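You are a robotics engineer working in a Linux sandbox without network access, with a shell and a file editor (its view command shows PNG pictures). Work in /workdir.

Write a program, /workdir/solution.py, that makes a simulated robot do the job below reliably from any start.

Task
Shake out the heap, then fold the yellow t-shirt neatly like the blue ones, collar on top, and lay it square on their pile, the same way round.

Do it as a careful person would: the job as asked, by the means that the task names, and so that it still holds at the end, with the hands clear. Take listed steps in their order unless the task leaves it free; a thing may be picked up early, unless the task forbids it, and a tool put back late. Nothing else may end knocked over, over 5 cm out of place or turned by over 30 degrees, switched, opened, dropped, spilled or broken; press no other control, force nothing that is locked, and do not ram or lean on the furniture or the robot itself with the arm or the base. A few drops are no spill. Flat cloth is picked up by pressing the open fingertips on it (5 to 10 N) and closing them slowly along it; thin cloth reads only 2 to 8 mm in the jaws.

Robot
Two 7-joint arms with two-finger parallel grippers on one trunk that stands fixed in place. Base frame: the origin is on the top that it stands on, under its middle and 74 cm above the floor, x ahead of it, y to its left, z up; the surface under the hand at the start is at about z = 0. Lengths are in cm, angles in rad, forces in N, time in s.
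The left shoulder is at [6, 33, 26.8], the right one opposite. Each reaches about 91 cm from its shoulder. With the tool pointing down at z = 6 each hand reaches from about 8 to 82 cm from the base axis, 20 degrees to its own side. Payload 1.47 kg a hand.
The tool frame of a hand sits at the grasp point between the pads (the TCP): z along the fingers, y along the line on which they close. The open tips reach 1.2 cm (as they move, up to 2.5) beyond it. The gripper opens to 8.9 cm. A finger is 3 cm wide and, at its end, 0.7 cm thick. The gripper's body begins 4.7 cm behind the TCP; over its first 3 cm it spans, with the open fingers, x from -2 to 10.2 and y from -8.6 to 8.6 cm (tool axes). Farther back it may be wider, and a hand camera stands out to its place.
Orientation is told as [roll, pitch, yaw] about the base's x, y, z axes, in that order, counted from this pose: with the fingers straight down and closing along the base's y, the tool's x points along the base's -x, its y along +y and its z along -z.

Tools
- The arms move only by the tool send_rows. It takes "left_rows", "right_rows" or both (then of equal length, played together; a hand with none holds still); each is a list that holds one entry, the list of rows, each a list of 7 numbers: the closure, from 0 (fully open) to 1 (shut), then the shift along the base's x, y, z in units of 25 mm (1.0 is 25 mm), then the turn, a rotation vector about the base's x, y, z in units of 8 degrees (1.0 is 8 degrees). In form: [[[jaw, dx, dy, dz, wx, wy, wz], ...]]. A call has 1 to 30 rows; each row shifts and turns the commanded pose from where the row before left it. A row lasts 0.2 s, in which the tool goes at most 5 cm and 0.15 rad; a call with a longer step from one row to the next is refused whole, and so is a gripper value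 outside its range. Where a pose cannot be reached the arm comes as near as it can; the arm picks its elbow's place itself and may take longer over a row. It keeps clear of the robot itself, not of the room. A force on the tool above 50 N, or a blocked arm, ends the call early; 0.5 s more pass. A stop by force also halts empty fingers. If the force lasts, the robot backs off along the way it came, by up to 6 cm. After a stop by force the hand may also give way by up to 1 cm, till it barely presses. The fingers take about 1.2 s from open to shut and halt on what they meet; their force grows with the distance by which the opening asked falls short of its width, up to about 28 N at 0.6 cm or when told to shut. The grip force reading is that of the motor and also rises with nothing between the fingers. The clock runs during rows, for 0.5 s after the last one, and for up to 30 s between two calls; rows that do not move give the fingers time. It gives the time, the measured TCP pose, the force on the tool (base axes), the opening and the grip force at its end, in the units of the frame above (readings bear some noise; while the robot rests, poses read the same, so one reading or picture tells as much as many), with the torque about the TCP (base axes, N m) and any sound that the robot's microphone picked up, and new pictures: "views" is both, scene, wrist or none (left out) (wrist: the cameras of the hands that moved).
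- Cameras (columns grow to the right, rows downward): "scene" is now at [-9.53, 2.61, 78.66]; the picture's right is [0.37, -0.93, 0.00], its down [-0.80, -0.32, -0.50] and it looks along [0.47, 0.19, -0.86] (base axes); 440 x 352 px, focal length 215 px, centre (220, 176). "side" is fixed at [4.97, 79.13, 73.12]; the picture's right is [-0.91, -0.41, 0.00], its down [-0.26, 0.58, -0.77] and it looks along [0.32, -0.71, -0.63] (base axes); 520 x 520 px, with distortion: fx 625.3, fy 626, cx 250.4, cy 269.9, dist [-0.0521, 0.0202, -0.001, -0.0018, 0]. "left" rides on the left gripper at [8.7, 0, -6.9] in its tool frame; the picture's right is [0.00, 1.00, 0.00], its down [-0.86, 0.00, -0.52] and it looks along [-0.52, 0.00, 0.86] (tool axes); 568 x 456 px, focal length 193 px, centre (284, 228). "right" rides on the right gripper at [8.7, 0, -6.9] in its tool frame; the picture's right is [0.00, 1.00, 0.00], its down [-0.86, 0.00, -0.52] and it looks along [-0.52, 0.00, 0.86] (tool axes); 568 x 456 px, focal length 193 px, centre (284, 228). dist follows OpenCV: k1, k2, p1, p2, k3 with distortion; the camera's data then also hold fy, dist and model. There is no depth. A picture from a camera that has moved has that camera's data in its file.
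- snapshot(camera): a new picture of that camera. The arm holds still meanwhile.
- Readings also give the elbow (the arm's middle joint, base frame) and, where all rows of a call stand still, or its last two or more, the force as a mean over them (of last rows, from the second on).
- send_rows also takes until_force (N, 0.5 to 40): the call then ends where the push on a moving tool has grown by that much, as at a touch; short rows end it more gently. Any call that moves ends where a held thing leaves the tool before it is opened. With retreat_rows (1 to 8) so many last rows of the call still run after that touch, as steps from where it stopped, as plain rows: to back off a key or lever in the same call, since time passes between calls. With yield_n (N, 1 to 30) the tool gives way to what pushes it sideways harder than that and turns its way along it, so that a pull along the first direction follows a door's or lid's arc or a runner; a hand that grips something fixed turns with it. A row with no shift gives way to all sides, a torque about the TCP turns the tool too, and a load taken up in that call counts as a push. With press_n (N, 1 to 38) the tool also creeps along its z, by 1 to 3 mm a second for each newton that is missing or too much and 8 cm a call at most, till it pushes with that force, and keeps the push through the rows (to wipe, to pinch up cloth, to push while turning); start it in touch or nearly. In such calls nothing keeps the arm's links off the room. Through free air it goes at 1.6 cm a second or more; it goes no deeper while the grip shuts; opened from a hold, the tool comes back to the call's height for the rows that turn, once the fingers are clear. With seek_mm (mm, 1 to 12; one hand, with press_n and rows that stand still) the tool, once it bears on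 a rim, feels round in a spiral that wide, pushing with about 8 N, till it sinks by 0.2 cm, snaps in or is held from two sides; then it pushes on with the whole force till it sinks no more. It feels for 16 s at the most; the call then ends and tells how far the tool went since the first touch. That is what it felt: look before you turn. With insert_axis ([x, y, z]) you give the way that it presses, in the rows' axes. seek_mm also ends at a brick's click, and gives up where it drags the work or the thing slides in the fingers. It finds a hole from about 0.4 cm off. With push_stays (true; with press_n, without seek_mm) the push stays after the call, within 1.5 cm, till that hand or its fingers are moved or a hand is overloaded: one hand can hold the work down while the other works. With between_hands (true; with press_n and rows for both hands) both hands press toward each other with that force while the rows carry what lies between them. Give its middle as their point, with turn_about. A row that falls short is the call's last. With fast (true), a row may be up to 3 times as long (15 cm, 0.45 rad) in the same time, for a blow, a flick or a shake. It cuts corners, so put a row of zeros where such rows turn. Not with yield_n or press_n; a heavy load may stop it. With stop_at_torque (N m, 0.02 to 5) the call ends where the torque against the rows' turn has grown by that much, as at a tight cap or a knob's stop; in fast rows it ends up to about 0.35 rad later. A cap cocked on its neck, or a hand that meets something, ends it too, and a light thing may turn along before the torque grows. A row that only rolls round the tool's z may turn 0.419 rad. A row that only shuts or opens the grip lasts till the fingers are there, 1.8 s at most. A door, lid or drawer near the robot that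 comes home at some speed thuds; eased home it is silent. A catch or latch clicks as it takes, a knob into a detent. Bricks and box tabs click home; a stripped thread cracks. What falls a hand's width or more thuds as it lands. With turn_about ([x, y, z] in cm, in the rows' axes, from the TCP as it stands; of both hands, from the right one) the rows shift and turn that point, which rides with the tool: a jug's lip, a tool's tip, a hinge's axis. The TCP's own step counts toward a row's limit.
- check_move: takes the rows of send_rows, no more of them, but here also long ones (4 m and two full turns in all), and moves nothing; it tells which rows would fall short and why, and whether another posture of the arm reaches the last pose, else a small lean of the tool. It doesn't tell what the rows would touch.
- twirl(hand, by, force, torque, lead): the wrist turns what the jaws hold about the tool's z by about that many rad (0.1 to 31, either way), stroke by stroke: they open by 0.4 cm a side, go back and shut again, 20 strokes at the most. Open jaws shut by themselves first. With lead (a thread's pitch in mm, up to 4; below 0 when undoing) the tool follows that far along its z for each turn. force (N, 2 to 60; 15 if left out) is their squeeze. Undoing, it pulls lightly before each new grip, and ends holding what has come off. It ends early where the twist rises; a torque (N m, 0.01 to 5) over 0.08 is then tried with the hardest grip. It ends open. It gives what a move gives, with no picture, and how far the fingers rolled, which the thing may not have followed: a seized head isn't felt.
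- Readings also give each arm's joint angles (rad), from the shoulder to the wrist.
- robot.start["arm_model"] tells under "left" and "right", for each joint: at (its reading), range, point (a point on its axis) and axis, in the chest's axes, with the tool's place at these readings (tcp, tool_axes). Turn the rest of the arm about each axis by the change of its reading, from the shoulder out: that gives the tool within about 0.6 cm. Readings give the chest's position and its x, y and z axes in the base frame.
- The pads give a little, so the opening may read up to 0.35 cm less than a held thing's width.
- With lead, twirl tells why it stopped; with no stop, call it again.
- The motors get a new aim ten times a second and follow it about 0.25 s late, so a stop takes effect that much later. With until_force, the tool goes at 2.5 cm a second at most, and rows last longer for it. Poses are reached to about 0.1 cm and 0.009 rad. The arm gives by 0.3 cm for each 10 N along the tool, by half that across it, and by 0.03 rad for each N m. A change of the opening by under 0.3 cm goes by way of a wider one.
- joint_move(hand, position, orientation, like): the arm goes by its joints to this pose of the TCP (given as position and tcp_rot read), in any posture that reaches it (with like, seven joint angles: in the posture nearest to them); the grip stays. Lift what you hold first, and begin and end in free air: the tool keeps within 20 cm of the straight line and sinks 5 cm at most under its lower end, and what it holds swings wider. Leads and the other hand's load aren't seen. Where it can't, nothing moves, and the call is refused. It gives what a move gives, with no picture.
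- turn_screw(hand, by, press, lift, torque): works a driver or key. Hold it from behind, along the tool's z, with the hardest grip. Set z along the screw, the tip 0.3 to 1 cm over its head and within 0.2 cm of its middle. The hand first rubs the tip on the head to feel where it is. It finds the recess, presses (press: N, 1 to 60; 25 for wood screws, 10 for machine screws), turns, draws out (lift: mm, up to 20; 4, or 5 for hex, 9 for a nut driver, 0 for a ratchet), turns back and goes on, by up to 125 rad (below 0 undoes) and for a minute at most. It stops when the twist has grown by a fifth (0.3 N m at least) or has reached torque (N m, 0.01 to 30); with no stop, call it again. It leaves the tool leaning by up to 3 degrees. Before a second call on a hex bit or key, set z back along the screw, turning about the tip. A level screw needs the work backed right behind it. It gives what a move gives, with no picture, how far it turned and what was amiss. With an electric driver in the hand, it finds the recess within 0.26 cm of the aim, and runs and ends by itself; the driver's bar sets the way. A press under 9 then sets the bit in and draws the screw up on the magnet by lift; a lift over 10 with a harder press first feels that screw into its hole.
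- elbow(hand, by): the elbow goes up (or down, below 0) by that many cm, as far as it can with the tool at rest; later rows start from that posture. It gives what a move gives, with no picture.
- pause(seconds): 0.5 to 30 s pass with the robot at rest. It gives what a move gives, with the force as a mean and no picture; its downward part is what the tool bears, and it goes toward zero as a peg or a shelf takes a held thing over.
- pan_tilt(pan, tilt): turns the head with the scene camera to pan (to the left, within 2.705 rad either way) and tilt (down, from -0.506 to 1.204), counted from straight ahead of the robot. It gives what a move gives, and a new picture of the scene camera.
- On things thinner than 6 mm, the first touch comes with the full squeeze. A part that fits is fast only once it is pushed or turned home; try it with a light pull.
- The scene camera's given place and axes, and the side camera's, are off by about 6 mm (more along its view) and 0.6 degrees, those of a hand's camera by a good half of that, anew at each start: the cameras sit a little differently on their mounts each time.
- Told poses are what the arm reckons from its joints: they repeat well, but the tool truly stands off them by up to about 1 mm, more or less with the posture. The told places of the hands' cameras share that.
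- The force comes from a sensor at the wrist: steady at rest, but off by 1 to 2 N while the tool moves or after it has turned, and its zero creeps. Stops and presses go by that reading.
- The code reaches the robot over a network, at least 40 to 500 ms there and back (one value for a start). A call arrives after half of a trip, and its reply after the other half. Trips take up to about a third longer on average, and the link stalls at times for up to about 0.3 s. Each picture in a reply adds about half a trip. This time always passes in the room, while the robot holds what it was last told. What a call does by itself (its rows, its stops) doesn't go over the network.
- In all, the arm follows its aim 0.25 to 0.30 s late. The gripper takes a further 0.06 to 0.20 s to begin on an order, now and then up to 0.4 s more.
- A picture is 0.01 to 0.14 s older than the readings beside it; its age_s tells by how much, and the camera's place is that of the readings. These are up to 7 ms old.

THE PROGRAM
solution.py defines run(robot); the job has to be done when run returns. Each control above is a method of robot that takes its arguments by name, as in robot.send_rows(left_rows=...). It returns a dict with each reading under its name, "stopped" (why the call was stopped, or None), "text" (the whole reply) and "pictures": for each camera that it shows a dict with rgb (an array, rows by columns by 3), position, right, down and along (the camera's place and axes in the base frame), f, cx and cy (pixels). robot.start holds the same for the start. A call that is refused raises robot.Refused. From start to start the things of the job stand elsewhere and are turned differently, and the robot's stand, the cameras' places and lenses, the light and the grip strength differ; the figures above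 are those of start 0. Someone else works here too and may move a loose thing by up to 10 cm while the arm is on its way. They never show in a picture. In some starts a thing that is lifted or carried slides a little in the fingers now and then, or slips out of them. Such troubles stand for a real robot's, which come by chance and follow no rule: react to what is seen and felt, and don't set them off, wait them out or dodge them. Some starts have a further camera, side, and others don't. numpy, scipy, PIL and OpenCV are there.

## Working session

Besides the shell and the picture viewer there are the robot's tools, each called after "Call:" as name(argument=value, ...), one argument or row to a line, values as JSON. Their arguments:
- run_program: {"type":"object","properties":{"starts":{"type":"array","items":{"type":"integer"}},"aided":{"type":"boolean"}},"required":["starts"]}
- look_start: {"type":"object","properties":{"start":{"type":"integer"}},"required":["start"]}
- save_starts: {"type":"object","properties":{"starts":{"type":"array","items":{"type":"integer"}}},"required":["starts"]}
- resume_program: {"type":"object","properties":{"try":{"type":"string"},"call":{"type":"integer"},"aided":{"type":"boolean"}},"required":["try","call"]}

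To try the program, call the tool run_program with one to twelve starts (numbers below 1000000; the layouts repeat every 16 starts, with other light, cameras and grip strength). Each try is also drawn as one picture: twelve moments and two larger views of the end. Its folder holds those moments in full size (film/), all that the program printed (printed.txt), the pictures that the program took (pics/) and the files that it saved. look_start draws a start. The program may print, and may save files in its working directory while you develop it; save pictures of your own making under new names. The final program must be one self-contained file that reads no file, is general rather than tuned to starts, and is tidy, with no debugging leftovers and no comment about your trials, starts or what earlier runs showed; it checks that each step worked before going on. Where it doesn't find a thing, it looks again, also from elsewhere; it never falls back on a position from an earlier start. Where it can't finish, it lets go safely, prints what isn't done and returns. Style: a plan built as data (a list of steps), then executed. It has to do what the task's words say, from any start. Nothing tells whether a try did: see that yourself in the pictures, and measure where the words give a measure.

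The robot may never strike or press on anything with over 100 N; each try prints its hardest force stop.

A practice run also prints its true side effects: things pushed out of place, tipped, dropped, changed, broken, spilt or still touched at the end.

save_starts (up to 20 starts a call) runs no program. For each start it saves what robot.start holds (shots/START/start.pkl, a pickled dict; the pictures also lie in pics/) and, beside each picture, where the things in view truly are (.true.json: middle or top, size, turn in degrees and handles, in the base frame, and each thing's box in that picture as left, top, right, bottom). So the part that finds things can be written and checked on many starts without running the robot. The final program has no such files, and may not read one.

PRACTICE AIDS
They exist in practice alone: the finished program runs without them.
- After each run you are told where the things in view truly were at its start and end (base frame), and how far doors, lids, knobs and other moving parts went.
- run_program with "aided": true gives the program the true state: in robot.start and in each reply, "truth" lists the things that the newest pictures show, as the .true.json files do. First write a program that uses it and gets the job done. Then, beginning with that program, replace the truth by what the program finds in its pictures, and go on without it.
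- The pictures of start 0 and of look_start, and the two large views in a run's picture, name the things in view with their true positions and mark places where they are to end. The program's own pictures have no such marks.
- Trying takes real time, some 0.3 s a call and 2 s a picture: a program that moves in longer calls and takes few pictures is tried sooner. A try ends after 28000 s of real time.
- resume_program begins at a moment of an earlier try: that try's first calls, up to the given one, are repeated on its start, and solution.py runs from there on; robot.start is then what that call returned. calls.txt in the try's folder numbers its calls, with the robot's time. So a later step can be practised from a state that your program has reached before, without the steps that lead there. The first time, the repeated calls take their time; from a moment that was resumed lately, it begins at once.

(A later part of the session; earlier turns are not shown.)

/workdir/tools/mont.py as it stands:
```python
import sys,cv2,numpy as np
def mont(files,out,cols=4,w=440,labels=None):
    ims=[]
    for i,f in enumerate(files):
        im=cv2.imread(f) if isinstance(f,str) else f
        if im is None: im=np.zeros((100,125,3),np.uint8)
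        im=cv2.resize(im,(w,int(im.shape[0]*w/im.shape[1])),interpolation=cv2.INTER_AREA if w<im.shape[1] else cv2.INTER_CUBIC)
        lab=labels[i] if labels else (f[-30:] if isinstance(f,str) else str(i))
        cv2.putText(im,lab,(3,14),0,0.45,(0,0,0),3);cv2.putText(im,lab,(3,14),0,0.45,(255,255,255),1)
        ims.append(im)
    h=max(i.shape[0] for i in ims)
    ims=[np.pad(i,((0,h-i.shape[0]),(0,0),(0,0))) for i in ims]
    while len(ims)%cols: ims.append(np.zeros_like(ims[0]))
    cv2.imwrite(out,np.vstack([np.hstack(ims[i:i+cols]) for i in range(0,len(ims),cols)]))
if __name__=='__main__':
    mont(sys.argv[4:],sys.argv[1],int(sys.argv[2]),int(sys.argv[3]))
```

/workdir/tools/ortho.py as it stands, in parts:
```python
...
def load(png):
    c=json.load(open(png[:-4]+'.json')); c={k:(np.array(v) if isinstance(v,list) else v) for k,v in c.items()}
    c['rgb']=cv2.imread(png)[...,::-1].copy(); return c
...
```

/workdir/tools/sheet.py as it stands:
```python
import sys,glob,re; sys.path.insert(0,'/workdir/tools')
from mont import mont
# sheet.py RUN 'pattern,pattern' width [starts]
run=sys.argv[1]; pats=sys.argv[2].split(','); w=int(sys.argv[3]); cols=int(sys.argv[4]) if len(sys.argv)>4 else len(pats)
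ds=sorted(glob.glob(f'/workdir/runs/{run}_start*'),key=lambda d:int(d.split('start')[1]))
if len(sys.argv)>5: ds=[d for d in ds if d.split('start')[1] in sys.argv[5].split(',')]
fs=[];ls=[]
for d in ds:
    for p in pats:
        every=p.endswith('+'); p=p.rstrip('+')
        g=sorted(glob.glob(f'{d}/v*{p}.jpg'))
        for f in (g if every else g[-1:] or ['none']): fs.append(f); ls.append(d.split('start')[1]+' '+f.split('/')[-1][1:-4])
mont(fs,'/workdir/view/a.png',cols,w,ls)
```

Call:
run_program(
  starts=[0,1,2,3,5,7,8,9,11,12,13,15],
  aided=true,
)

```text
start 0: the program ran to its end; ended at 59 s after 18 calls; force stops 0; side effects: wt tee is still touched; picture: runs/008_start0/film.png
truly, at the start (base frame, cm): yellow t-shirt middle [29.7, 24.7, 3.5], its own corners (two of the hem, then the upper outer ends) [[28.8, 29.5, 0.1], [30.7, 24.5, 0.1], [22.9, 15.1, 0.1], [25.2, 23.3, 0.1]], the middle of its top edge [26.5, 22.5, 5.8], 16% lying open; blue link lead middle [34.8, 0.0, 0.2]; red link lead middle [44.8, -2.0, 0.3]; blue barrel plug middle [37.0, -9.3, 0.6], turned 180.0 degrees; red barrel plug middle [42.6, -9.3, 0.6], turned -3.0 degrees; blue barrel plug middle [32.6, -9.3, 0.6], turned 0.0 degrees; red barrel plug middle [47.0, -9.3, 0.6], turned -176.0 degrees; white link lead middle [24.8, -2.5, 0.3]; white barrel plug middle [27.0, -9.3, 0.6], turned -175.0 degrees; white barrel plug middle [22.6, -9.3, 0.6], turned -4.0 degrees
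truly, at the end (base frame, cm): yellow t-shirt middle [52.2, 38.2, 34.8], its own corners (two of the hem, then the upper outer ends) [[57.6, 58.7, 37.0], [54.9, 38.5, 18.8], [44.0, 10.2, 42.9], [56.6, 51.9, 19.1]], the middle of its top edge [47.6, 26.7, 25.9], 15% lying open

start 1: the program ran to its end; ended at 56 s after 18 calls; force stops 1, the hardest at 61 N; side effects: wt tee is still touched; picture: runs/008_start1/film.png
truly, at the start (base frame, cm): yellow t-shirt middle [31.2, 6.6, 3.5], its own corners (two of the hem, then the upper outer ends) [[28.0, 10.3, 0.1], [32.1, 6.9, 0.1], [29.9, -5.0, 0.1], [27.9, 3.2, 0.1]], the middle of its top edge [29.5, 3.2, 5.8], 16% lying open; red link lead middle [39.8, -22.0, 0.3]; red barrel plug middle [42.0, -29.3, 0.6], turned -176.0 degrees; blue link lead middle [29.8, -20.0, 0.2]; red barrel plug middle [37.6, -29.3, 0.6], turned -3.0 degrees; blue barrel plug middle [32.0, -29.3, 0.6], turned 180.0 degrees; blue barrel plug middle [27.6, -29.3, 0.6], turned 0.0 degrees; white link lead middle [19.8, -22.5, 0.3]; white barrel plug middle [22.0, -29.3, 0.6], turned -175.0 degrees; white barrel plug middle [17.6, -29.3, 0.6], turned -4.0 degrees
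truly, at the end (base frame, cm): yellow t-shirt middle [58.8, 9.9, 30.4], its own corners (two of the hem, then the upper outer ends) [[64.4, 28.0, 36.5], [58.0, 8.1, 17.8], [53.6, -17.0, 38.0], [62.8, 25.3, 14.6]], the middle of its top edge [54.5, -0.4, 20.6], 15% lying open; red link lead middle [39.8, -22.0, 0.3]; red barrel plug middle [42.0, -29.3, 0.6], turned -176.0 degrees; red barrel plug middle [37.6, -29.3, 0.6], turned -3.0 degrees

start 2: the program ran to its end; ended at 64 s after 18 calls; force stops 1, the hardest at 50 N; side effects: wt tee is still touched; picture: runs/008_start2/film.png
truly, at the start (base frame, cm): yellow t-shirt middle [29.2, -0.6, 3.5], its own corners (two of the hem, then the upper outer ends) [[25.1, 2.1, 0.1], [30.0, 0.0, 0.1], [31.3, -12.1, 0.1], [27.1, -4.8, 0.1]], the middle of its top edge [28.5, -4.4, 5.8], 16% lying open; red link lead middle [39.8, -27.0, 0.3]; blue link lead middle [29.8, -25.0, 0.2]; red barrel plug middle [42.0, -34.3, 0.6], turned -176.0 degrees; red barrel plug middle [37.6, -34.3, 0.6], turned -3.0 degrees; blue barrel plug middle [32.0, -34.3, 0.6], turned 180.0 degrees; blue barrel plug middle [27.6, -34.3, 0.6], turned 0.0 degrees; white link lead middle [19.8, -27.5, 0.3]; white barrel plug middle [22.0, -34.3, 0.6], turned -175.0 degrees; white barrel plug middle [17.6, -34.3, 0.6], turned -4.0 degrees
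truly, at the end (base frame, cm): yellow t-shirt middle [59.0, 10.6, 30.5], its own corners (two of the hem, then the upper outer ends) [[64.6, 29.4, 37.1], [58.4, 10.2, 17.4], [53.1, -16.0, 37.6], [63.5, 24.5, 14.8]], the middle of its top edge [54.7, 0.0, 20.7], 16% lying open; red link lead middle [39.8, -27.0, 0.3]

start 3: the program ran to its end; ended at 85 s after 24 calls; force stops 0; side effects: wt tee is still touched; picture: runs/008_start3/film.png
truly, at the start (base frame, cm): yellow t-shirt middle [33.4, 0.5, 3.5], its own corners (two of the hem, then the upper outer ends) [[30.0, 4.1, 0.1], [34.3, 0.9, 0.1], [32.9, -11.2, 0.1], [30.4, -3.1, 0.1]], the middle of its top edge [31.9, -3.0, 5.8], 16% lying open; red link lead middle [44.8, -27.0, 0.3]; blue link lead middle [34.8, -25.0, 0.2]; red barrel plug middle [42.6, -34.3, 0.6], turned -3.0 degrees; blue barrel plug middle [37.0, -34.3, 0.6], turned 180.0 degrees; red barrel plug middle [47.0, -34.3, 0.6], turned -176.0 degrees; blue barrel plug middle [32.6, -34.3, 0.6], turned 0.0 degrees; white link lead middle [24.8, -27.5, 0.3]; white barrel plug middle [27.0, -34.3, 0.6], turned -175.0 degrees; white barrel plug middle [22.6, -34.3, 0.6], turned -4.0 degrees
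truly, at the end (base frame, cm): yellow t-shirt middle [42.8, 11.7, 6.6], its own corners (two of the hem, then the upper outer ends) [[44.7, 28.3, 0.7], [48.6, 12.9, 19.7], [23.3, -7.9, 6.3], [58.8, 13.6, 8.5]], the middle of its top edge [43.0, 3.7, 15.1], 24% lying open; blue link lead middle [34.8, -25.0, 0.2]; white link lead middle [24.8, -27.5, 0.3]; red link lead middle [44.8, -27.0, 0.3]; blue barrel plug middle [32.6, -34.3, 0.6], turned 0.0 degrees; white barrel plug middle [27.0, -34.3, 0.6], turned -175.0 degrees; blue barrel plug middle [37.0, -34.3, 0.6], turned 180.0 degrees; white barrel plug middle [22.6, -34.3, 0.6], turned -4.0 degrees; red barrel plug middle [42.6, -34.3, 0.6], turned -3.0 degrees; red barrel plug middle [47.0, -34.3, 0.6], turned -176.0 degrees

start 5: the program ran to its end; ended at 61 s after 18 calls; force stops 1, the hardest at 50 N; side effects: wt tee is still touched; picture: runs/008_start5/film.png
truly, at the start (base frame, cm): yellow t-shirt middle [30.1, 0.9, 3.5], its own corners (two of the hem, then the upper outer ends) [[27.7, 5.1, 0.1], [31.1, 1.0, 0.1], [26.6, -10.3, 0.1], [26.3, -1.9, 0.1]], the middle of its top edge [27.8, -2.2, 5.8], 16% lying open; red link lead middle [39.8, -27.0, 0.3]; blue link lead middle [29.8, -25.0, 0.2]; red barrel plug middle [42.0, -34.3, 0.6], turned -176.0 degrees; red barrel plug middle [37.6, -34.3, 0.6], turned -3.0 degrees; blue barrel plug middle [32.0, -34.3, 0.6], turned 180.0 degrees; blue barrel plug middle [27.6, -34.3, 0.6], turned 0.0 degrees; white link lead middle [19.8, -27.5, 0.3]; white barrel plug middle [22.0, -34.3, 0.6], turned -175.0 degrees
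truly, at the end (base frame, cm): yellow t-shirt middle [58.2, 9.9, 29.5], its own corners (two of the hem, then the upper outer ends) [[63.8, 29.3, 35.6], [58.3, 9.5, 15.8], [52.3, -16.5, 37.9], [62.2, 23.0, 12.3]], the middle of its top edge [52.6, -0.9, 20.0], 15% lying open; red link lead middle [39.8, -27.0, 0.3]

start 7: the program ran to its end; ended at 147 s after 38 calls; force stops 0; side effects: none; picture: runs/008_start7/film.png
truly, at the start (base frame, cm): yellow t-shirt middle [28.0, -2.5, 3.5], its own corners (two of the hem, then the upper outer ends) [[25.2, 1.4, 0.1], [29.0, -2.3, 0.1], [25.9, -14.0, 0.1], [24.6, -5.7, 0.1]], the middle of its top edge [26.1, -5.8, 5.8], 16% lying open; blue link lead middle [34.8, -30.0, 0.2]; red link lead middle [44.8, -32.0, 0.3]; blue barrel plug middle [37.0, -39.3, 0.6], turned 180.0 degrees; red barrel plug middle [42.6, -39.3, 0.6], turned -3.0 degrees; blue barrel plug middle [32.6, -39.3, 0.6], turned 0.0 degrees; white link lead middle [24.8, -32.5, 0.3]; red barrel plug middle [47.0, -39.3, 0.6], turned -176.0 degrees; white barrel plug middle [27.0, -39.3, 0.6], turned -175.0 degrees; white barrel plug middle [22.6, -39.3, 0.6], turned -4.0 degrees
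truly, at the end (base frame, cm): yellow t-shirt middle [46.1, 2.1, 0.6], its own corners (two of the hem, then the upper outer ends) [[22.4, -15.0, 0.2], [22.1, 16.4, 1.2], [55.6, 16.2, 0.1], [53.3, -17.8, 0.4]], the middle of its top edge [67.7, 2.9, 0.2], 85% lying open; blue barrel plug middle [32.6, -39.3, 0.6], turned 0.0 degrees; white barrel plug middle [27.0, -39.3, 0.6], turned -175.0 degrees; blue barrel plug middle [37.0, -39.3, 0.6], turned 180.0 degrees; white barrel plug middle [22.6, -39.3, 0.6], turned -4.0 degrees; white link lead middle [24.8, -32.5, 0.3]; blue link lead middle [34.8, -30.0, 0.2]; red barrel plug middle [42.6, -39.3, 0.6], turned -3.0 degrees; red barrel plug middle [47.0, -39.3, 0.6], turned -176.0 degrees; red link lead middle [44.8, -32.0, 0.3]

start 8: the program ran to its end; ended at 69 s after 20 calls; force stops 0; side effects: none; picture: runs/008_start8/film.png
truly, at the start (base frame, cm): yellow t-shirt middle [25.2, 34.9, 3.5], its own corners (two of the hem, then the upper outer ends) [[23.3, 39.4, 0.1], [26.2, 35.0, 0.1], [20.7, 24.1, 0.1], [21.1, 32.5, 0.1]], the middle of its top edge [22.6, 32.1, 5.8], 16% lying open; red barrel plug middle [47.0, 0.7, 0.6], turned -176.0 degrees; red barrel plug middle [42.6, 0.7, 0.6], turned -3.0 degrees; red link lead middle [44.8, 8.0, 0.3]; blue barrel plug middle [37.0, 0.7, 0.6], turned 180.0 degrees; blue barrel plug middle [32.6, 0.7, 0.6], turned 0.0 degrees; blue link lead middle [34.8, 10.0, 0.2]; white barrel plug middle [27.0, 0.7, 0.6], turned -176.0 degrees; white link lead middle [24.8, 7.5, 0.3]; white barrel plug middle [22.6, 0.7, 0.6], turned -4.0 degrees; wiring chart middle [61.2, -30.0, 13.3], turned -90.0 degrees
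truly, at the end (base frame, cm): yellow t-shirt middle [39.2, 45.9, 0.7], its own corners (two of the hem, then the upper outer ends) [[38.7, 67.3, 0.9], [52.1, 40.8, 1.8], [25.4, 21.4, 2.8], [56.9, 55.7, 0.1]], the middle of its top edge [45.5, 30.6, 0.2], 55% lying open; blue barrel plug middle [32.6, 0.7, 0.6], turned 0.0 degrees; white barrel plug middle [27.0, 0.7, 0.6], turned -176.0 degrees; blue barrel plug middle [37.0, 0.7, 0.6], turned 180.0 degrees; white barrel plug middle [22.6, 0.7, 0.6], turned -4.0 degrees; red barrel plug middle [42.6, 0.7, 0.6], turned -3.0 degrees

start 9: the program ran to its end; ended at 65 s after 18 calls; force stops 1, the hardest at 77 N; side effects: wt tee is still touched; picture: runs/008_start9/film.png
truly, at the start (base frame, cm): yellow t-shirt middle [25.0, 8.4, 3.5], its own corners (two of the hem, then the upper outer ends) [[21.8, 12.0, 0.1], [26.0, 8.7, 0.1], [24.0, -3.3, 0.1], [21.9, 4.8, 0.1]], the middle of its top edge [23.4, 4.9, 5.8], 16% lying open; red link lead middle [39.8, -22.0, 0.3]; blue link lead middle [29.8, -20.0, 0.2]; red barrel plug middle [37.6, -29.3, 0.6], turned -3.0 degrees; red barrel plug middle [42.0, -29.3, 0.6], turned -176.0 degrees; blue barrel plug middle [32.0, -29.3, 0.6], turned 180.0 degrees; blue barrel plug middle [27.6, -29.3, 0.6], turned 0.0 degrees; white link lead middle [19.8, -22.5, 0.3]; white barrel plug middle [22.0, -29.3, 0.6], turned -176.0 degrees; white barrel plug middle [17.6, -29.3, 0.6], turned -4.0 degrees
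truly, at the end (base frame, cm): yellow t-shirt middle [59.6, 10.8, 28.9], its own corners (two of the hem, then the upper outer ends) [[66.1, 32.7, 32.0], [60.0, 13.9, 15.5], [52.5, -17.9, 37.9], [63.6, 21.7, 10.2]], the middle of its top edge [53.8, -1.5, 19.6], 15% lying open; red link lead middle [39.8, -22.0, 0.3]; red barrel plug middle [42.0, -29.3, 0.6], turned -176.0 degrees; red barrel plug middle [37.6, -29.3, 0.6], turned -3.0 degrees

start 11: the program ran to its end; ended at 58 s after 17 calls; force stops 1, the hardest at 75 N; side effects: wt tee is still touched; picture: runs/008_start11/film.png
truly, at the start (base frame, cm): yellow t-shirt middle [31.3, -12.5, 3.5], its own corners (two of the hem, then the upper outer ends) [[27.8, -9.1, 0.1], [32.2, -12.1, 0.1], [31.1, -24.2, 0.1], [28.4, -16.3, 0.1]], the middle of its top edge [29.9, -16.1, 5.8], 16% lying open; red barrel plug middle [37.6, -44.3, 0.6], turned -3.0 degrees; red barrel plug middle [42.0, -44.3, 0.6], turned -176.0 degrees; blue barrel plug middle [32.0, -44.3, 0.6], turned 180.0 degrees; blue barrel plug middle [27.6, -44.3, 0.6], turned 0.0 degrees; red link lead middle [39.8, -37.0, 0.3]; white barrel plug middle [22.0, -44.3, 0.6], turned -176.0 degrees; blue link lead middle [29.8, -35.0, 0.2]; wiring chart middle [56.2, -75.0, 13.3], turned -90.0 degrees; white barrel plug middle [17.6, -44.3, 0.6], turned -4.0 degrees; white link lead middle [19.8, -37.5, 0.3]
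truly, at the end (base frame, cm): yellow t-shirt middle [59.8, 9.3, 30.3], its own corners (two of the hem, then the upper outer ends) [[66.6, 33.0, 30.6], [62.0, 8.7, 17.1], [53.0, -16.8, 36.6], [66.8, 19.9, 12.9]], the middle of its top edge [55.3, -2.3, 22.3], 15% lying open

start 12: the program ran to its end; ended at 141 s after 39 calls; force stops 0; side effects: none; picture: runs/008_start12/film.png
truly, at the start (base frame, cm): yellow t-shirt middle [25.8, 37.3, 3.5], its own corners (two of the hem, then the upper outer ends) [[24.5, 42.0, 0.1], [26.8, 37.2, 0.1], [19.8, 27.2, 0.1], [21.4, 35.5, 0.1]], the middle of its top edge [22.8, 34.9, 5.8], 17% lying open; red barrel plug middle [47.0, 0.7, 0.6], turned -176.0 degrees; red barrel plug middle [42.6, 0.7, 0.6], turned -3.0 degrees; red link lead middle [44.8, 8.0, 0.3]; blue barrel plug middle [37.0, 0.7, 0.6], turned 180.0 degrees; blue link lead middle [34.8, 10.0, 0.2]; blue barrel plug middle [32.6, 0.7, 0.6], turned 0.0 degrees; white barrel plug middle [27.0, 0.7, 0.6], turned -175.0 degrees; white link lead middle [24.8, 7.5, 0.3]; white barrel plug middle [22.6, 0.7, 0.6], turned -4.0 degrees; wiring chart middle [61.2, -30.0, 13.3], turned -90.0 degrees
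truly, at the end (base frame, cm): yellow t-shirt middle [47.1, 35.2, 0.5], its own corners (two of the hem, then the upper outer ends) [[22.5, 22.6, 0.2], [23.9, 48.4, 0.8], [58.0, 50.1, 0.1], [54.7, 22.0, 0.1]], the middle of its top edge [68.8, 35.6, 0.2], 86% lying open; blue barrel plug middle [32.6, 0.7, 0.6], turned 1.0 degrees; white barrel plug middle [27.0, 0.7, 0.6], turned -175.0 degrees; blue barrel plug middle [37.0, 0.7, 0.6], turned 2.0 degrees; white barrel plug middle [22.6, 0.7, 0.6], turned -4.0 degrees; red barrel plug middle [42.6, 0.7, 0.6], turned -3.0 degrees

start 13: the program ran to its end; ended at 62 s after 18 calls; force stops 1, the hardest at 65 N; side effects: wt tee is still touched; picture: runs/008_start13/film.png
truly, at the start (base frame, cm): yellow t-shirt middle [26.3, 2.9, 3.5], its own corners (two of the hem, then the upper outer ends) [[22.7, 6.2, 0.1], [27.2, 3.3, 0.1], [26.6, -8.8, 0.1], [23.6, -1.0, 0.1]], the middle of its top edge [25.1, -0.8, 5.8], 16% lying open; red link lead middle [39.8, -27.0, 0.3]; blue link lead middle [29.8, -25.0, 0.2]; red barrel plug middle [42.0, -34.3, 0.6], turned -176.0 degrees; red barrel plug middle [37.6, -34.3, 0.6], turned -3.0 degrees; blue barrel plug middle [32.0, -34.3, 0.6], turned 180.0 degrees; blue barrel plug middle [27.6, -34.3, 0.6], turned 0.0 degrees; white link lead middle [19.8, -27.5, 0.3]; white barrel plug middle [22.0, -34.3, 0.6], turned -175.0 degrees; white barrel plug middle [17.6, -34.3, 0.6], turned -4.0 degrees
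truly, at the end (base frame, cm): yellow t-shirt middle [59.2, 11.3, 29.7], its own corners (two of the hem, then the upper outer ends) [[61.9, 31.2, 32.3], [58.5, 11.8, 13.6], [53.3, -17.4, 37.7], [62.2, 25.2, 14.0]], the middle of its top edge [53.4, 0.6, 21.4], 17% lying open; red link lead middle [39.8, -27.0, 0.3]; red barrel plug middle [42.0, -34.3, 0.6], turned -176.0 degrees

start 15: the program ran to its end; ended at 148 s after 38 calls; force stops 0; side effects: none; picture: runs/008_start15/film.png
truly, at the start (base frame, cm): yellow t-shirt middle [36.7, 14.2, 3.5], its own corners (two of the hem, then the upper outer ends) [[32.9, 17.3, 0.1], [37.6, 14.7, 0.1], [37.6, 2.5, 0.1], [34.2, 10.2, 0.1]], the middle of its top edge [35.6, 10.5, 5.8], 16% lying open; red link lead middle [44.8, -12.0, 0.3]; blue link lead middle [34.8, -10.0, 0.2]; red barrel plug middle [47.0, -19.3, 0.6], turned -176.0 degrees; red barrel plug middle [42.6, -19.3, 0.6], turned -3.0 degrees; blue barrel plug middle [37.0, -19.3, 0.6], turned 180.0 degrees; blue barrel plug middle [32.6, -19.3, 0.6], turned 0.0 degrees; white link lead middle [24.8, -12.5, 0.3]
truly, at the end (base frame, cm): yellow t-shirt middle [35.8, 16.9, 1.6], its own corners (two of the hem, then the upper outer ends) [[22.9, -2.0, 0.2], [39.3, 12.1, 0.2], [25.0, 31.5, 0.1], [54.9, 11.3, 0.1]], the middle of its top edge [33.8, 25.8, 0.2], 37% lying open; white barrel plug middle [27.0, -19.3, 0.6], turned -176.0 degrees; blue barrel plug middle [32.5, -18.5, 0.6], turned -176.0 degrees; white barrel plug middle [22.6, -19.3, 0.6], turned -4.0 degrees; blue barrel plug middle [37.0, -18.9, 0.6], turned -177.0 degrees; red barrel plug middle [42.6, -19.3, 0.6], turned -3.0 degrees;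 white link lead middle [24.8, -12.5, 0.3]; blue link lead middle [34.4, -9.4, 0.2]; red barrel plug middle [47.0, -19.3, 0.6], turned -176.0 degrees; red link lead middle [44.8, -12.0, 0.3]
```

```bash
cd /workdir && for n in 0 1 3 8 9 11; do echo == $n; grep -v '  T ' runs/008_start$n/log.txt | grep -B3 -A0 FAIL | cut -c1-260; done; python3 tools/sheet.py 008 line,diag,flat,hem 330 4 7,12,15,3,8
```

```text
== 0
  #18 r707 t59.2  L[57.6 58.4 45.5] F[-0.2 -0.6 -0.3] o0.48 j7 0.9 ez53 R[43.9 11.0 44.7] F[0.4 0.8 -0.4] o0.51 j7 -3.1 ez43
off left [9.98 0.19] [48.1 58.6 40. ] ['right hand out of reach, approached as far as the arm can: row 1 (row 1: joint 7 at its end (1 is at the shoulder); short by 1.1 cm and 0.017 rad)']
off right [8.95 0.18] [35.3 11.4 39.8] ['right hand out of reach, approached as far as the arm can: row 1 (row 1: joint 7 at its end (1 is at the shoulder); short by 1.1 cm and 0.017 rad)']
FAIL Setback('the left arm fell short') un
== 1
  #18 r841 t56.4 stopped in row 7 (left hand): the force on the tool passed its limit at 61 N (the readings are from after the stop); the commanded pose is now the measured one L[64.8 31.9 39.6] F[-1.8 -3.3 0.2] o0.59 j7 1.5 ez52 R[53.7 -15.1 39.2] F[1.1 2.8 -
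off left [45.36  0.09] [37.9 38.5  1.2] ['stops so far: 1, the hardest at 61 N', 'stopped in row 7 (left hand): the force on the tool passed its limit at 61 N (the readings are from after the stop); the commanded pose is now the measured one']
off right [4.583e+01 1.000e-02] [25.5 -8.2  1.2] ['stops so far: 1, the hardest at 61 N', 'stopped in row 7 (left hand): the force on the tool passed its limit at 61 N (the readings are from after the stop); the commanded pose is now the measured one']
FAIL Setback('stopped in row 7 (left hand): the force on the tool passed its limit at 61 N (the readings are from after the stop); the commanded pose is now the measured one') py", line 390, in run
== 3
  #24 r982 t85.4  L[30.6 -0.9 16.1] F[0.2 0.1 -0.3] o0.33 j7 1.6 ez56 R[52.1 14.7 19.5] F[-0.3 0.0 -0.9] o0.27 j7 0.3 ez44
off left [39.28  2.2 ] [36.  12.9 50. ] ['left hand out of reach, approached as far as the arm can: row 4 (row 4: the arm would meet the other arm; short by 3.4 cm and 0.0 rad)']
off right [45.94  2.19] [ 36.  -12.9  50. ] ['left hand out of reach, approached as far as the arm can: row 4 (row 4: the arm would meet the other arm; short by 3.4 cm and 0.0 rad)']
FAIL Setback('the left arm fell short') ion.py", line 419, in run
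== 8
  #18 r679 t61.5  L[38.1 68.5 3.7] F[0.1 -2.4 1.4] o0.64 j7 0.4 ez52 R[25.4 21.3 3.7] F[1.3 2.3 0.0] o0.48 j7 0.2 ez45
  #19 r697 t63.2  L[38.1 68.6 3.7] F[-0.1 -0.1 0.1] o4.44 j7 0.4 ez52 R[25.4 21.2 3.6] F[0.2 0.0 -0.2] o4.4 j7 0.2 ez45
  #20 r709 t68.2  L[32.4 41.9 44.5] F[0.0 0.0 0.0] o8.88 j7 -0.1 ez51 R[30.0 -15.2 40.4] F[-0.2 0.1 -0.1] o8.88 j7 1.5 ez52
FAIL Setback('reach') :h0,'right':h0+math.pi},math.pi/2,mid)
== 9
  #18 r634 t65.3 stopped in row 7 (left hand): the force on the tool passed its limit at 77 N (the readings are from after the stop); the commanded pose is now the measured one L[65.2 33.4 39.3] F[-9.4 1.4 -4.2] o0.45 j7 1.4 ez53 R[52.9 -16.5 39.3] F[1.6 -0.5 
off left [44.99  0.16] [38.4 39.7  1.2] ['stops so far: 1, the hardest at 77 N', 'stopped in row 7 (left hand): the force on the tool passed its limit at 77 N (the readings are from after the stop); the commanded pose is now the measured one']
off right [4.568e+01 1.000e-02] [25.1 -9.5  1.2] ['stops so far: 1, the hardest at 77 N', 'stopped in row 7 (left hand): the force on the tool passed its limit at 77 N (the readings are from after the stop); the commanded pose is now the measured one']
FAIL Setback('stopped in row 7 (left hand): the force on the tool passed its limit at 77 N (the readings are from after the stop); the commanded pose is now the measured one') py", line 390, in run
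== 11
  #17 r772 t57.8 stopped in row 7 (left hand): the force on the tool passed its limit at 75 N (the readings are from after the stop); the commanded pose is now the measured one L[65.1 31.3 39.5] F[-1.9 -3.7 -0.7] o0.41 j7 1.3 ez52 R[53.6 -14.8 39.4] F[1.8 1.6 
off left [45.45  0.15] [37.9 38.2  1.2] ['stops so far: 1, the hardest at 75 N', 'stopped in row 7 (left hand): the force on the tool passed its limit at 75 N (the readings are from after the stop); the commanded pose is now the measured one']
off right [4.592e+01 1.000e-02] [25.5 -7.9  1.2] ['stops so far: 1, the hardest at 75 N', 'stopped in row 7 (left hand): the force on the tool passed its limit at 75 N (the readings are from after the stop); the commanded pose is now the measured one']
FAIL Setback('stopped in row 7 (left hand): the force on the tool passed its limit at 75 N (the readings are from after the stop); the commanded pose is now the measured one') py", line 390, in run[ WARN:0@0.019] global loadsave.cpp:275 findDecoder imread_('none'): can't open/read file: check file path/integrity
[ WARN:0@0.020] global loadsave.cpp:275 findDecoder imread_('none'): can't open/read file: check file path/integrity
[ WARN:0@0.035] global loadsave.cpp:275 findDecoder imread_('none'): can't open/read file: check file path/integrity
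[ WARN:0@0.035] global loadsave.cpp:275 findDecoder imread_('none'): can't open/read file: check file path/integrity
```

View /workdir/view/a.png

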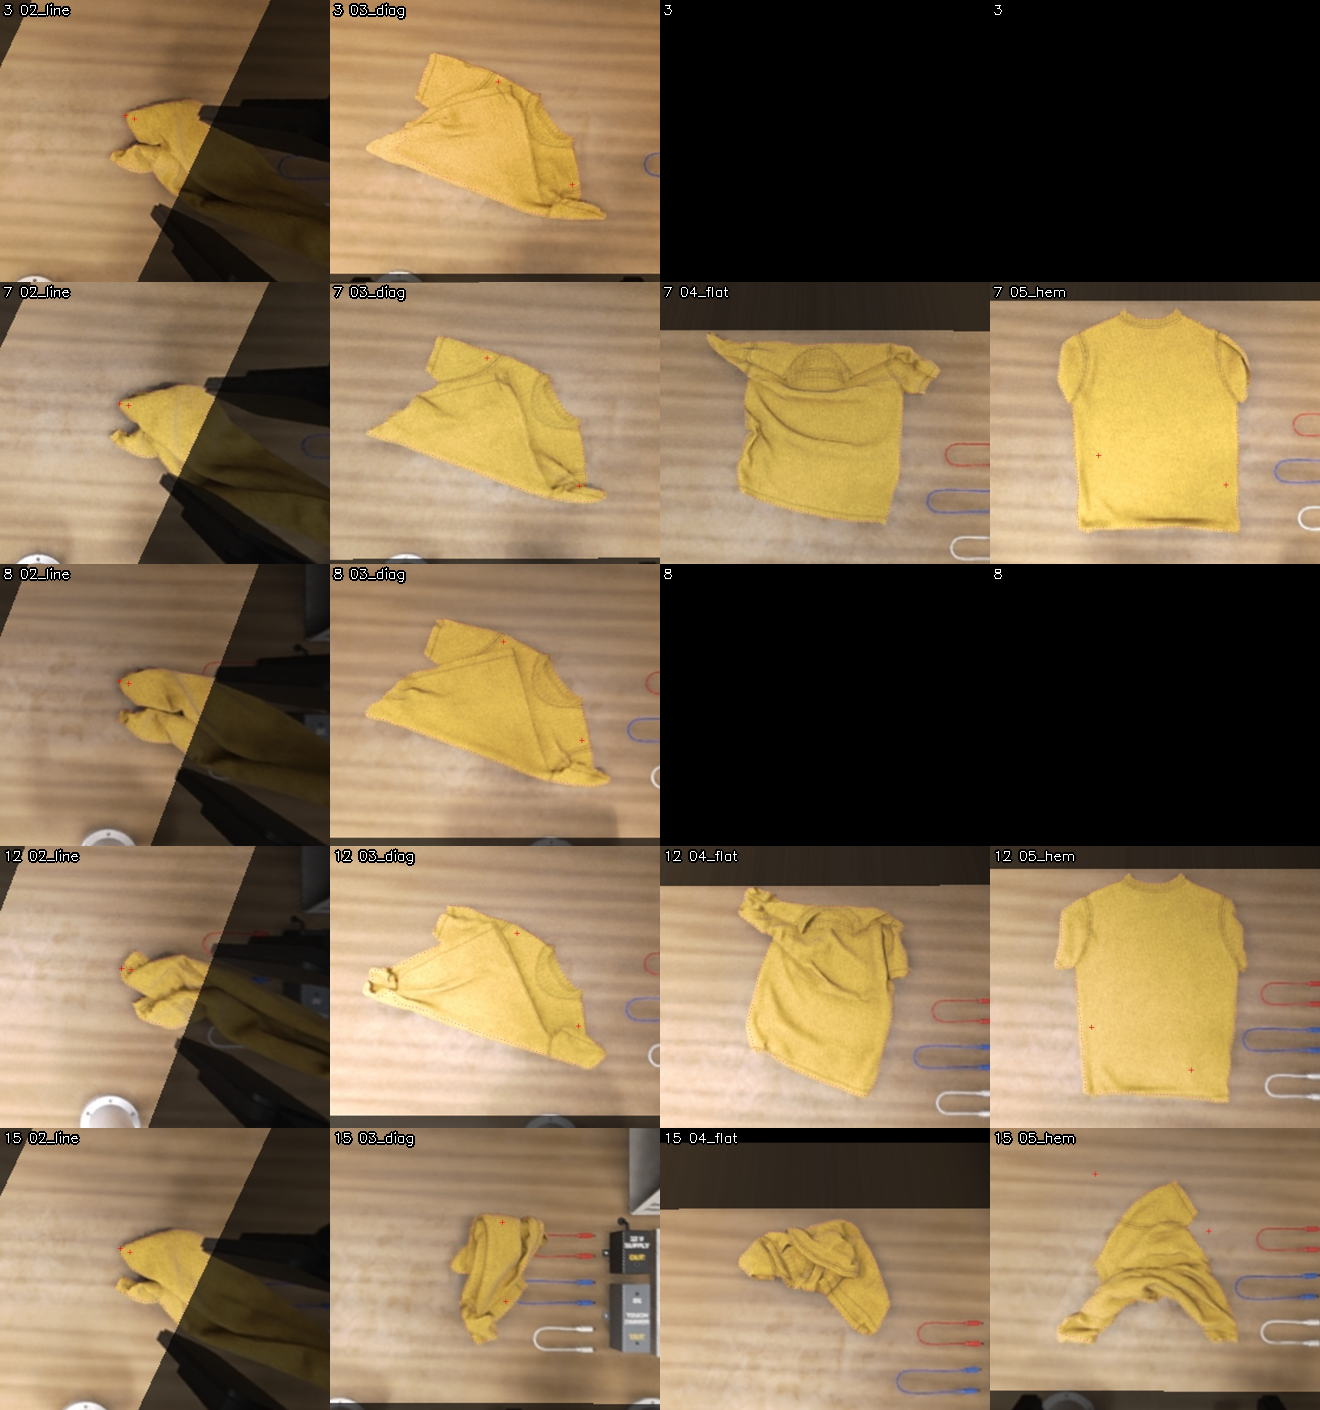

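View /workdir/runs/008_start9/film.png

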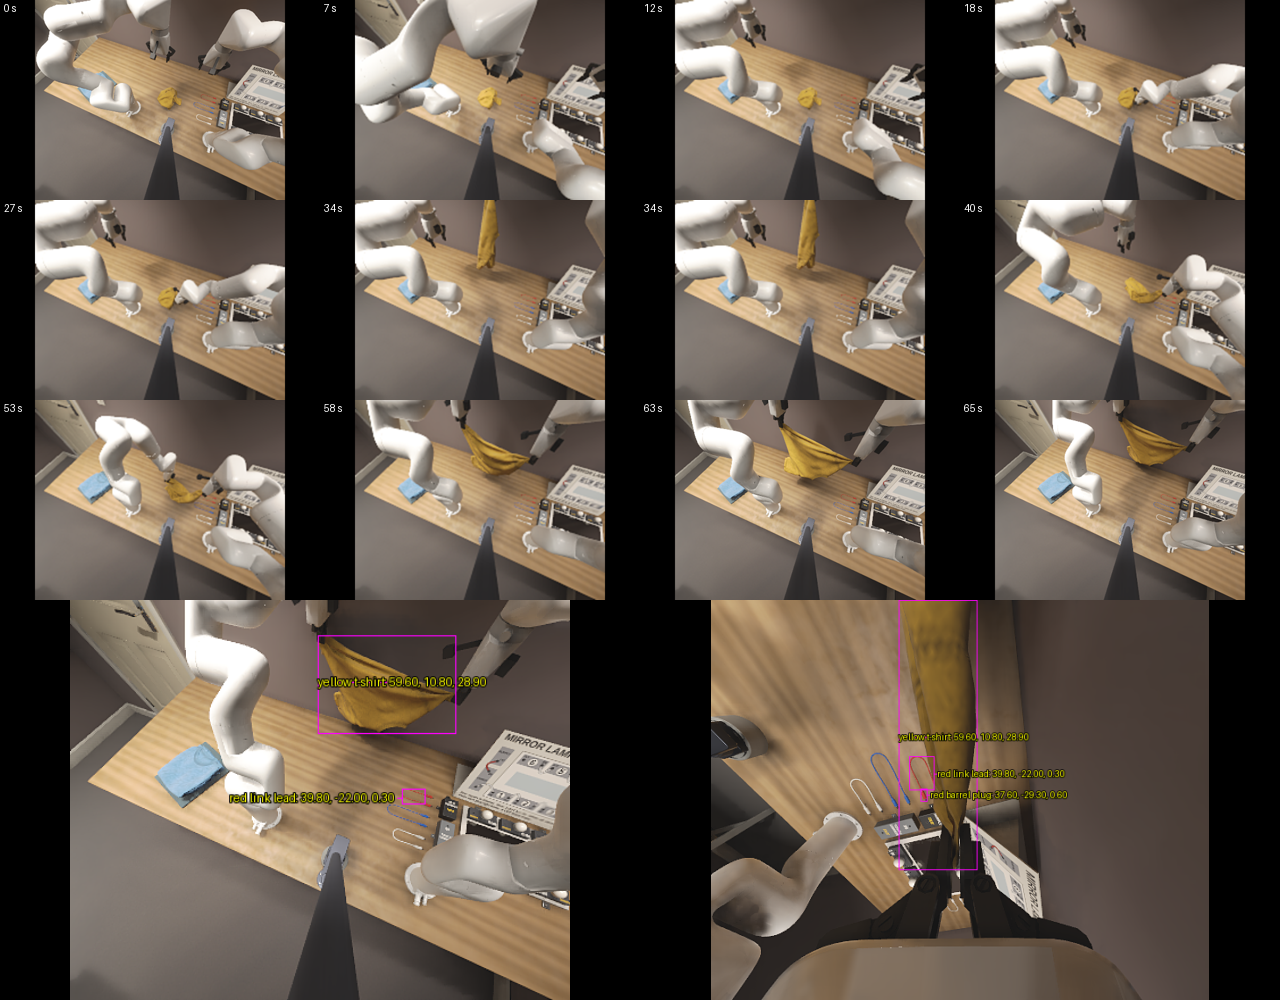

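```bash
cd /workdir && python3 - <<'E'
import pickle,glob
seen=set()
for f in sorted(glob.glob('runs/00[78]_start*/v*.pkl')):
    p,T=pickle.load(open(f,'rb'))[:2] if isinstance(pickle.load(open(f,'rb')),tuple) else (None,None)
    for t in T or []:
        if 'lead' in t['name'] or 'plug' in t['name'] or t['name']=='yellow t-shirt' or 'chart' in t['name']: continue
        k=(f.split('/')[1].split('_')[1],t['name'],tuple(t['centre']))
        if k in seen: continue
        seen.add(k); print(k[0],{a:b for a,b in t.items() if a!='box'})
E
grep -h -i 'blue t\|board\|pile' runs/00[2-7]*/log.txt runs/00[2-7]*/printed.txt 2>/dev/null | cut -c1-400 | head -5
for n in 7 12; do tail -3 runs/008_start$n/log.txt; done; grep -n 'stretched\|variant\|area' runs/008_start{7,12,15,3,8}/log.txt | tr '\n' ' '; grep -A12 '#12 ' runs/008_start15/log.txt | cut -c1-200; python3 tools/mont.py view/a.png 2 840 runs/008_start7/v05_hem.jpg runs/008_start12/v05_hem.jpg
```

```text
start1 {'name': 'folded blue t-shirt', 'centre': [13.1, 62.0, 1.9], 'size': [21.5, 24.4, 2.1], 'yaw': -114.0, 'tilt': 0, 'foot_top_z': [0.7, 3.1]}
start1 {'name': 'folded blue t-shirt', 'centre': [12.1, 61.7, 4.0], 'size': [21.5, 24.4, 2.1], 'yaw': -111.0, 'tilt': 0, 'foot_top_z': [3.0, 5.0]}
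start1 {'name': 'pile board', 'centre': [12.8, 61.8, 0.5], 'size': [23.0, 28.0, 0.9], 'yaw': -112.0, 'tilt': 0, 'foot_top_z': [0.0, 0.9]}
start12 {'name': 'folded blue t-shirt', 'centre': [14.8, 99.0, 4.0], 'size': [21.5, 24.4, 2.1], 'yaw': -111.0, 'tilt': 0, 'foot_top_z': [3.0, 5.0]}
start12 {'name': 'folded blue t-shirt', 'centre': [15.8, 99.3, 1.9], 'size': [21.5, 24.4, 2.1], 'yaw': -114.0, 'tilt': 0, 'foot_top_z': [0.7, 3.1]}
start12 {'name': 'pile board', 'centre': [15.4, 99.1, 0.5], 'size': [23.0, 28.0, 0.9], 'yaw': -113.0, 'tilt': 0, 'foot_top_z': [0.0, 0.9]}
start15 {'name': 'folded blue t-shirt', 'centre': [12.2, 77.0, 4.0], 'size': [21.5, 24.4, 2.1], 'yaw': -100.0, 'tilt': 0, 'foot_top_z': [3.0, 5.0]}
start15 {'name': 'folded blue t-shirt', 'centre': [13.1, 76.5, 1.9], 'size': [21.5, 24.4, 2.1], 'yaw': -102.0, 'tilt': 0, 'foot_top_z': [0.7, 3.1]}
start15 {'name': 'pile board', 'centre': [12.8, 77.1, 0.5], 'size': [23.0, 28.0, 0.9], 'yaw': -101.0, 'tilt': 0, 'foot_top_z': [0.0, 0.9]}
start8 {'name': 'folded blue t-shirt', 'centre': [16.5, 96.4, 4.0], 'size': [21.5, 24.4, 2.1], 'yaw': -91.0, 'tilt': 0, 'foot_top_z': [3.0, 5.0]}
start8 {'name': 'folded blue t-shirt', 'centre': [17.4, 96.6, 1.9], 'size': [21.5, 24.4, 2.1], 'yaw': -94.0, 'tilt': 0, 'foot_top_z': [0.7, 3.1]}
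start8 {'name': 'pile board', 'centre': [17.0, 96.6, 0.5], 'size': [23.0, 28.0, 0.9], 'yaw': -92.0, 'tilt': 0, 'foot_top_z': [0.0, 0.9]}
[{'name': 'yellow t-shirt', 'centre': [31.2, 6.6, 3.5], 'corners': [[21.6, 6.4, 4.2], [30.7, -5.1, 0.4], [42.4, 4.9, 0.2], [27.4, 15.3, 4.5]], 'top_z': 9.7, 'own_corners': [[28.0, 10.3, 0.1], [32.1, 6.9, 0.1], [29.9, -5.0, 0.1], [27.9, 3.2, 0.1]], 'lies_open': 0.16, 'neck': [29.5, 3.2, 5.8]}, {'name': 'red link lead', 'centre': [39.8, -22.0, 0.3], 'corners': [[38.1, -18.4, 0.2], [37.6, -27.3, 0.6]
[{'name': 'yellow t-shirt', 'centre': [31.2, 6.6, 3.5], 'corners': [[21.6, 6.4, 4.2], [30.7, -5.1, 0.4], [42.4, 4.9, 0.2], [27.4, 15.3, 4.5]], 'top_z': 9.7, 'own_corners': [[28.0, 10.3, 0.1], [32.1, 6.9, 0.1], [29.9, -5.0, 0.1], [27.9, 3.2, 0.1]], 'lies_open': 0.16, 'neck': [29.5, 3.2, 5.8]}, {'name': 'folded blue t-shirt', 'centre': [12.1, 61.7, 4.0], 'size': [21.5, 24.4, 2.1], 'yaw': -111.0, 'ti
  #38 r1080 t146.9  L[33.7 0.0 44.4] F[-0.9 -0.4 0.4] o8.84 j7 1.0 ez57 R[29.9 -40.0 40.6] F[-0.3 -0.5 0.2] o8.89 j7 1.1 ez52
       T [22.4 -15.0 0.2] [22.1 16.4 1.2] [55.6 16.2 0.1] [53.3 -17.8 0.4] n[67.7 2.9 0.2] 0.85 3.0
area 1581.6875
  #39 r1017 t140.7  L[33.6 34.8 44.5] F[0.5 0.2 0.0] o8.68 j7 0.2 ez51 R[29.9 -15.0 40.7] F[-0.1 0.2 -0.1] o8.87 j7 1.5 ez53
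       T [22.5 22.6 0.2] [23.9 48.4 0.8] [58.0 50.1 0.1] [54.7 22.0 0.1] n[68.8 35.6 0.2] 0.86 2.5
area 1545.375
runs/008_start7/log.txt:1:variant 13 runs/008_start7/log.txt:36:stretched 48.75861639432647 runs/008_start7/log.txt:57:stretched 35.04639644087944 runs/008_start7/log.txt:66:area 1287.0625 runs/008_start7/log.txt:79:stretched 29.877769804279712 runs/008_start7/log.txt:88:area 1581.6875 runs/008_start12/log.txt:1:variant 7 runs/008_start12/log.txt:36:stretched 50.258866112510596 runs/008_start12/log.txt:59:stretched 24.204125278801506 runs/008_start12/log.txt:68:area 1087.75 runs/008_start12/log.txt:81:stretched 25.285274977467253 runs/008_start12/log.txt:90:area 1545.375 runs/008_start15/log.txt:1:variant 5 runs/008_start15/log.txt:36:stretched 49.222369922717526 runs/008_start15/log.txt:60:stretched 14.400318034085545 runs/008_start15/log.txt:71:area 422.6875 runs/008_start15/log.txt:82:stretched 32.0408424063038 runs/008_start15/log.txt:91:area 605.0 runs/008_start3/log.txt:1:variant 9 runs/008_start3/log.txt:36:stretched 48.68234120585488 runs/008_start8/log.txt:1:variant 9 runs/008_start8/log.txt:36:stretched 49.479211876465264   #12 r410 t45.2  L[44.3 23.6 2.6] F[-0.1 0.0 9.3] o4.49 j7 1.5 ez55 R[28.7 -4.9 22.4] F[1.6 1.7 0.9] o0.51 j7 -0.4 ez56
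       T [43.4 20.6 0.2] [39.7 10.7 0.4] [28.2 -6.2 20.9] [36.7 25.0 0.1] n[32.3 1.6 1.0] 0.27 21.9
  #13 r520 t53.4  L[44.4 23.6 2.8] F[1.1 -1.1 6.9] o0.82 j7 1.5 ez55 R[28.7 -4.9 22.4] F[1.6 1.7 0.7] o0.51 j7 -0.4 ez56
       T [43.1 20.3 0.1] [39.7 10.8 0.4] [28.3 -6.2 20.9] [36.7 25.0 0.1] n[32.4 1.6 1.0] 0.26 21.9
  #14 r543 t55.2  L[44.1 23.7 22.5] F[-0.2 -0.2 0.2] o0.74 j7 1.4 ez56 R[28.7 -4.9 22.4] F[1.5 1.7 0.8] o0.51 j7 -0.4 ez56
       T [42.9 20.5 17.3] [40.1 10.8 0.5] [28.2 -6.2 20.9] [38.1 24.9 0.1] n[31.9 2.2 1.0] 0.22 21.9
  #15 r571 t57.5  L[47.9 48.1 42.5] F[-1.0 -2.7 0.1] o0.74 j7 1.1 ez56 R[35.6 1.7 42.5] F[2.2 4.0 0.8] o0.51 j7 -0.5 ez56
       T [46.9 43.5 37.7] [43.7 25.0 18.6] [35.5 0.4 40.9] [45.9 41.5 17.8] n[38.6 15.7 23.7] 0.16 42.0
  #16 r594 t58.9 stopped in row 4 (left hand): the force on the tool changed by as much as was asked; the commanded pose now lies on the row's line, as far along as the tool got L[48.1 48.7 42.6] F[-0
       T [38.9 15.3 1.6] [36.3 -8.6 10.9] [35.3 -0.1 41.0] [35.6 6.2 0.1] n[34.7 -5.4 21.5] 0.12 42.0
off left [5.36 0.01] [49.5 53.9 40. ] ["stopped in row 4 (left hand): the force on the tool changed by as much as was asked; the commanded pose now lies on the row's line, as far along as the tool got
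off right [5.4  0.01] [34.  -4.1 40. ] ["stopped in row 4 (left hand): the force on the tool changed by as much as was asked; the commanded pose now lies on the row's line, as far along as the tool go
stretched 49.222369922717526
```

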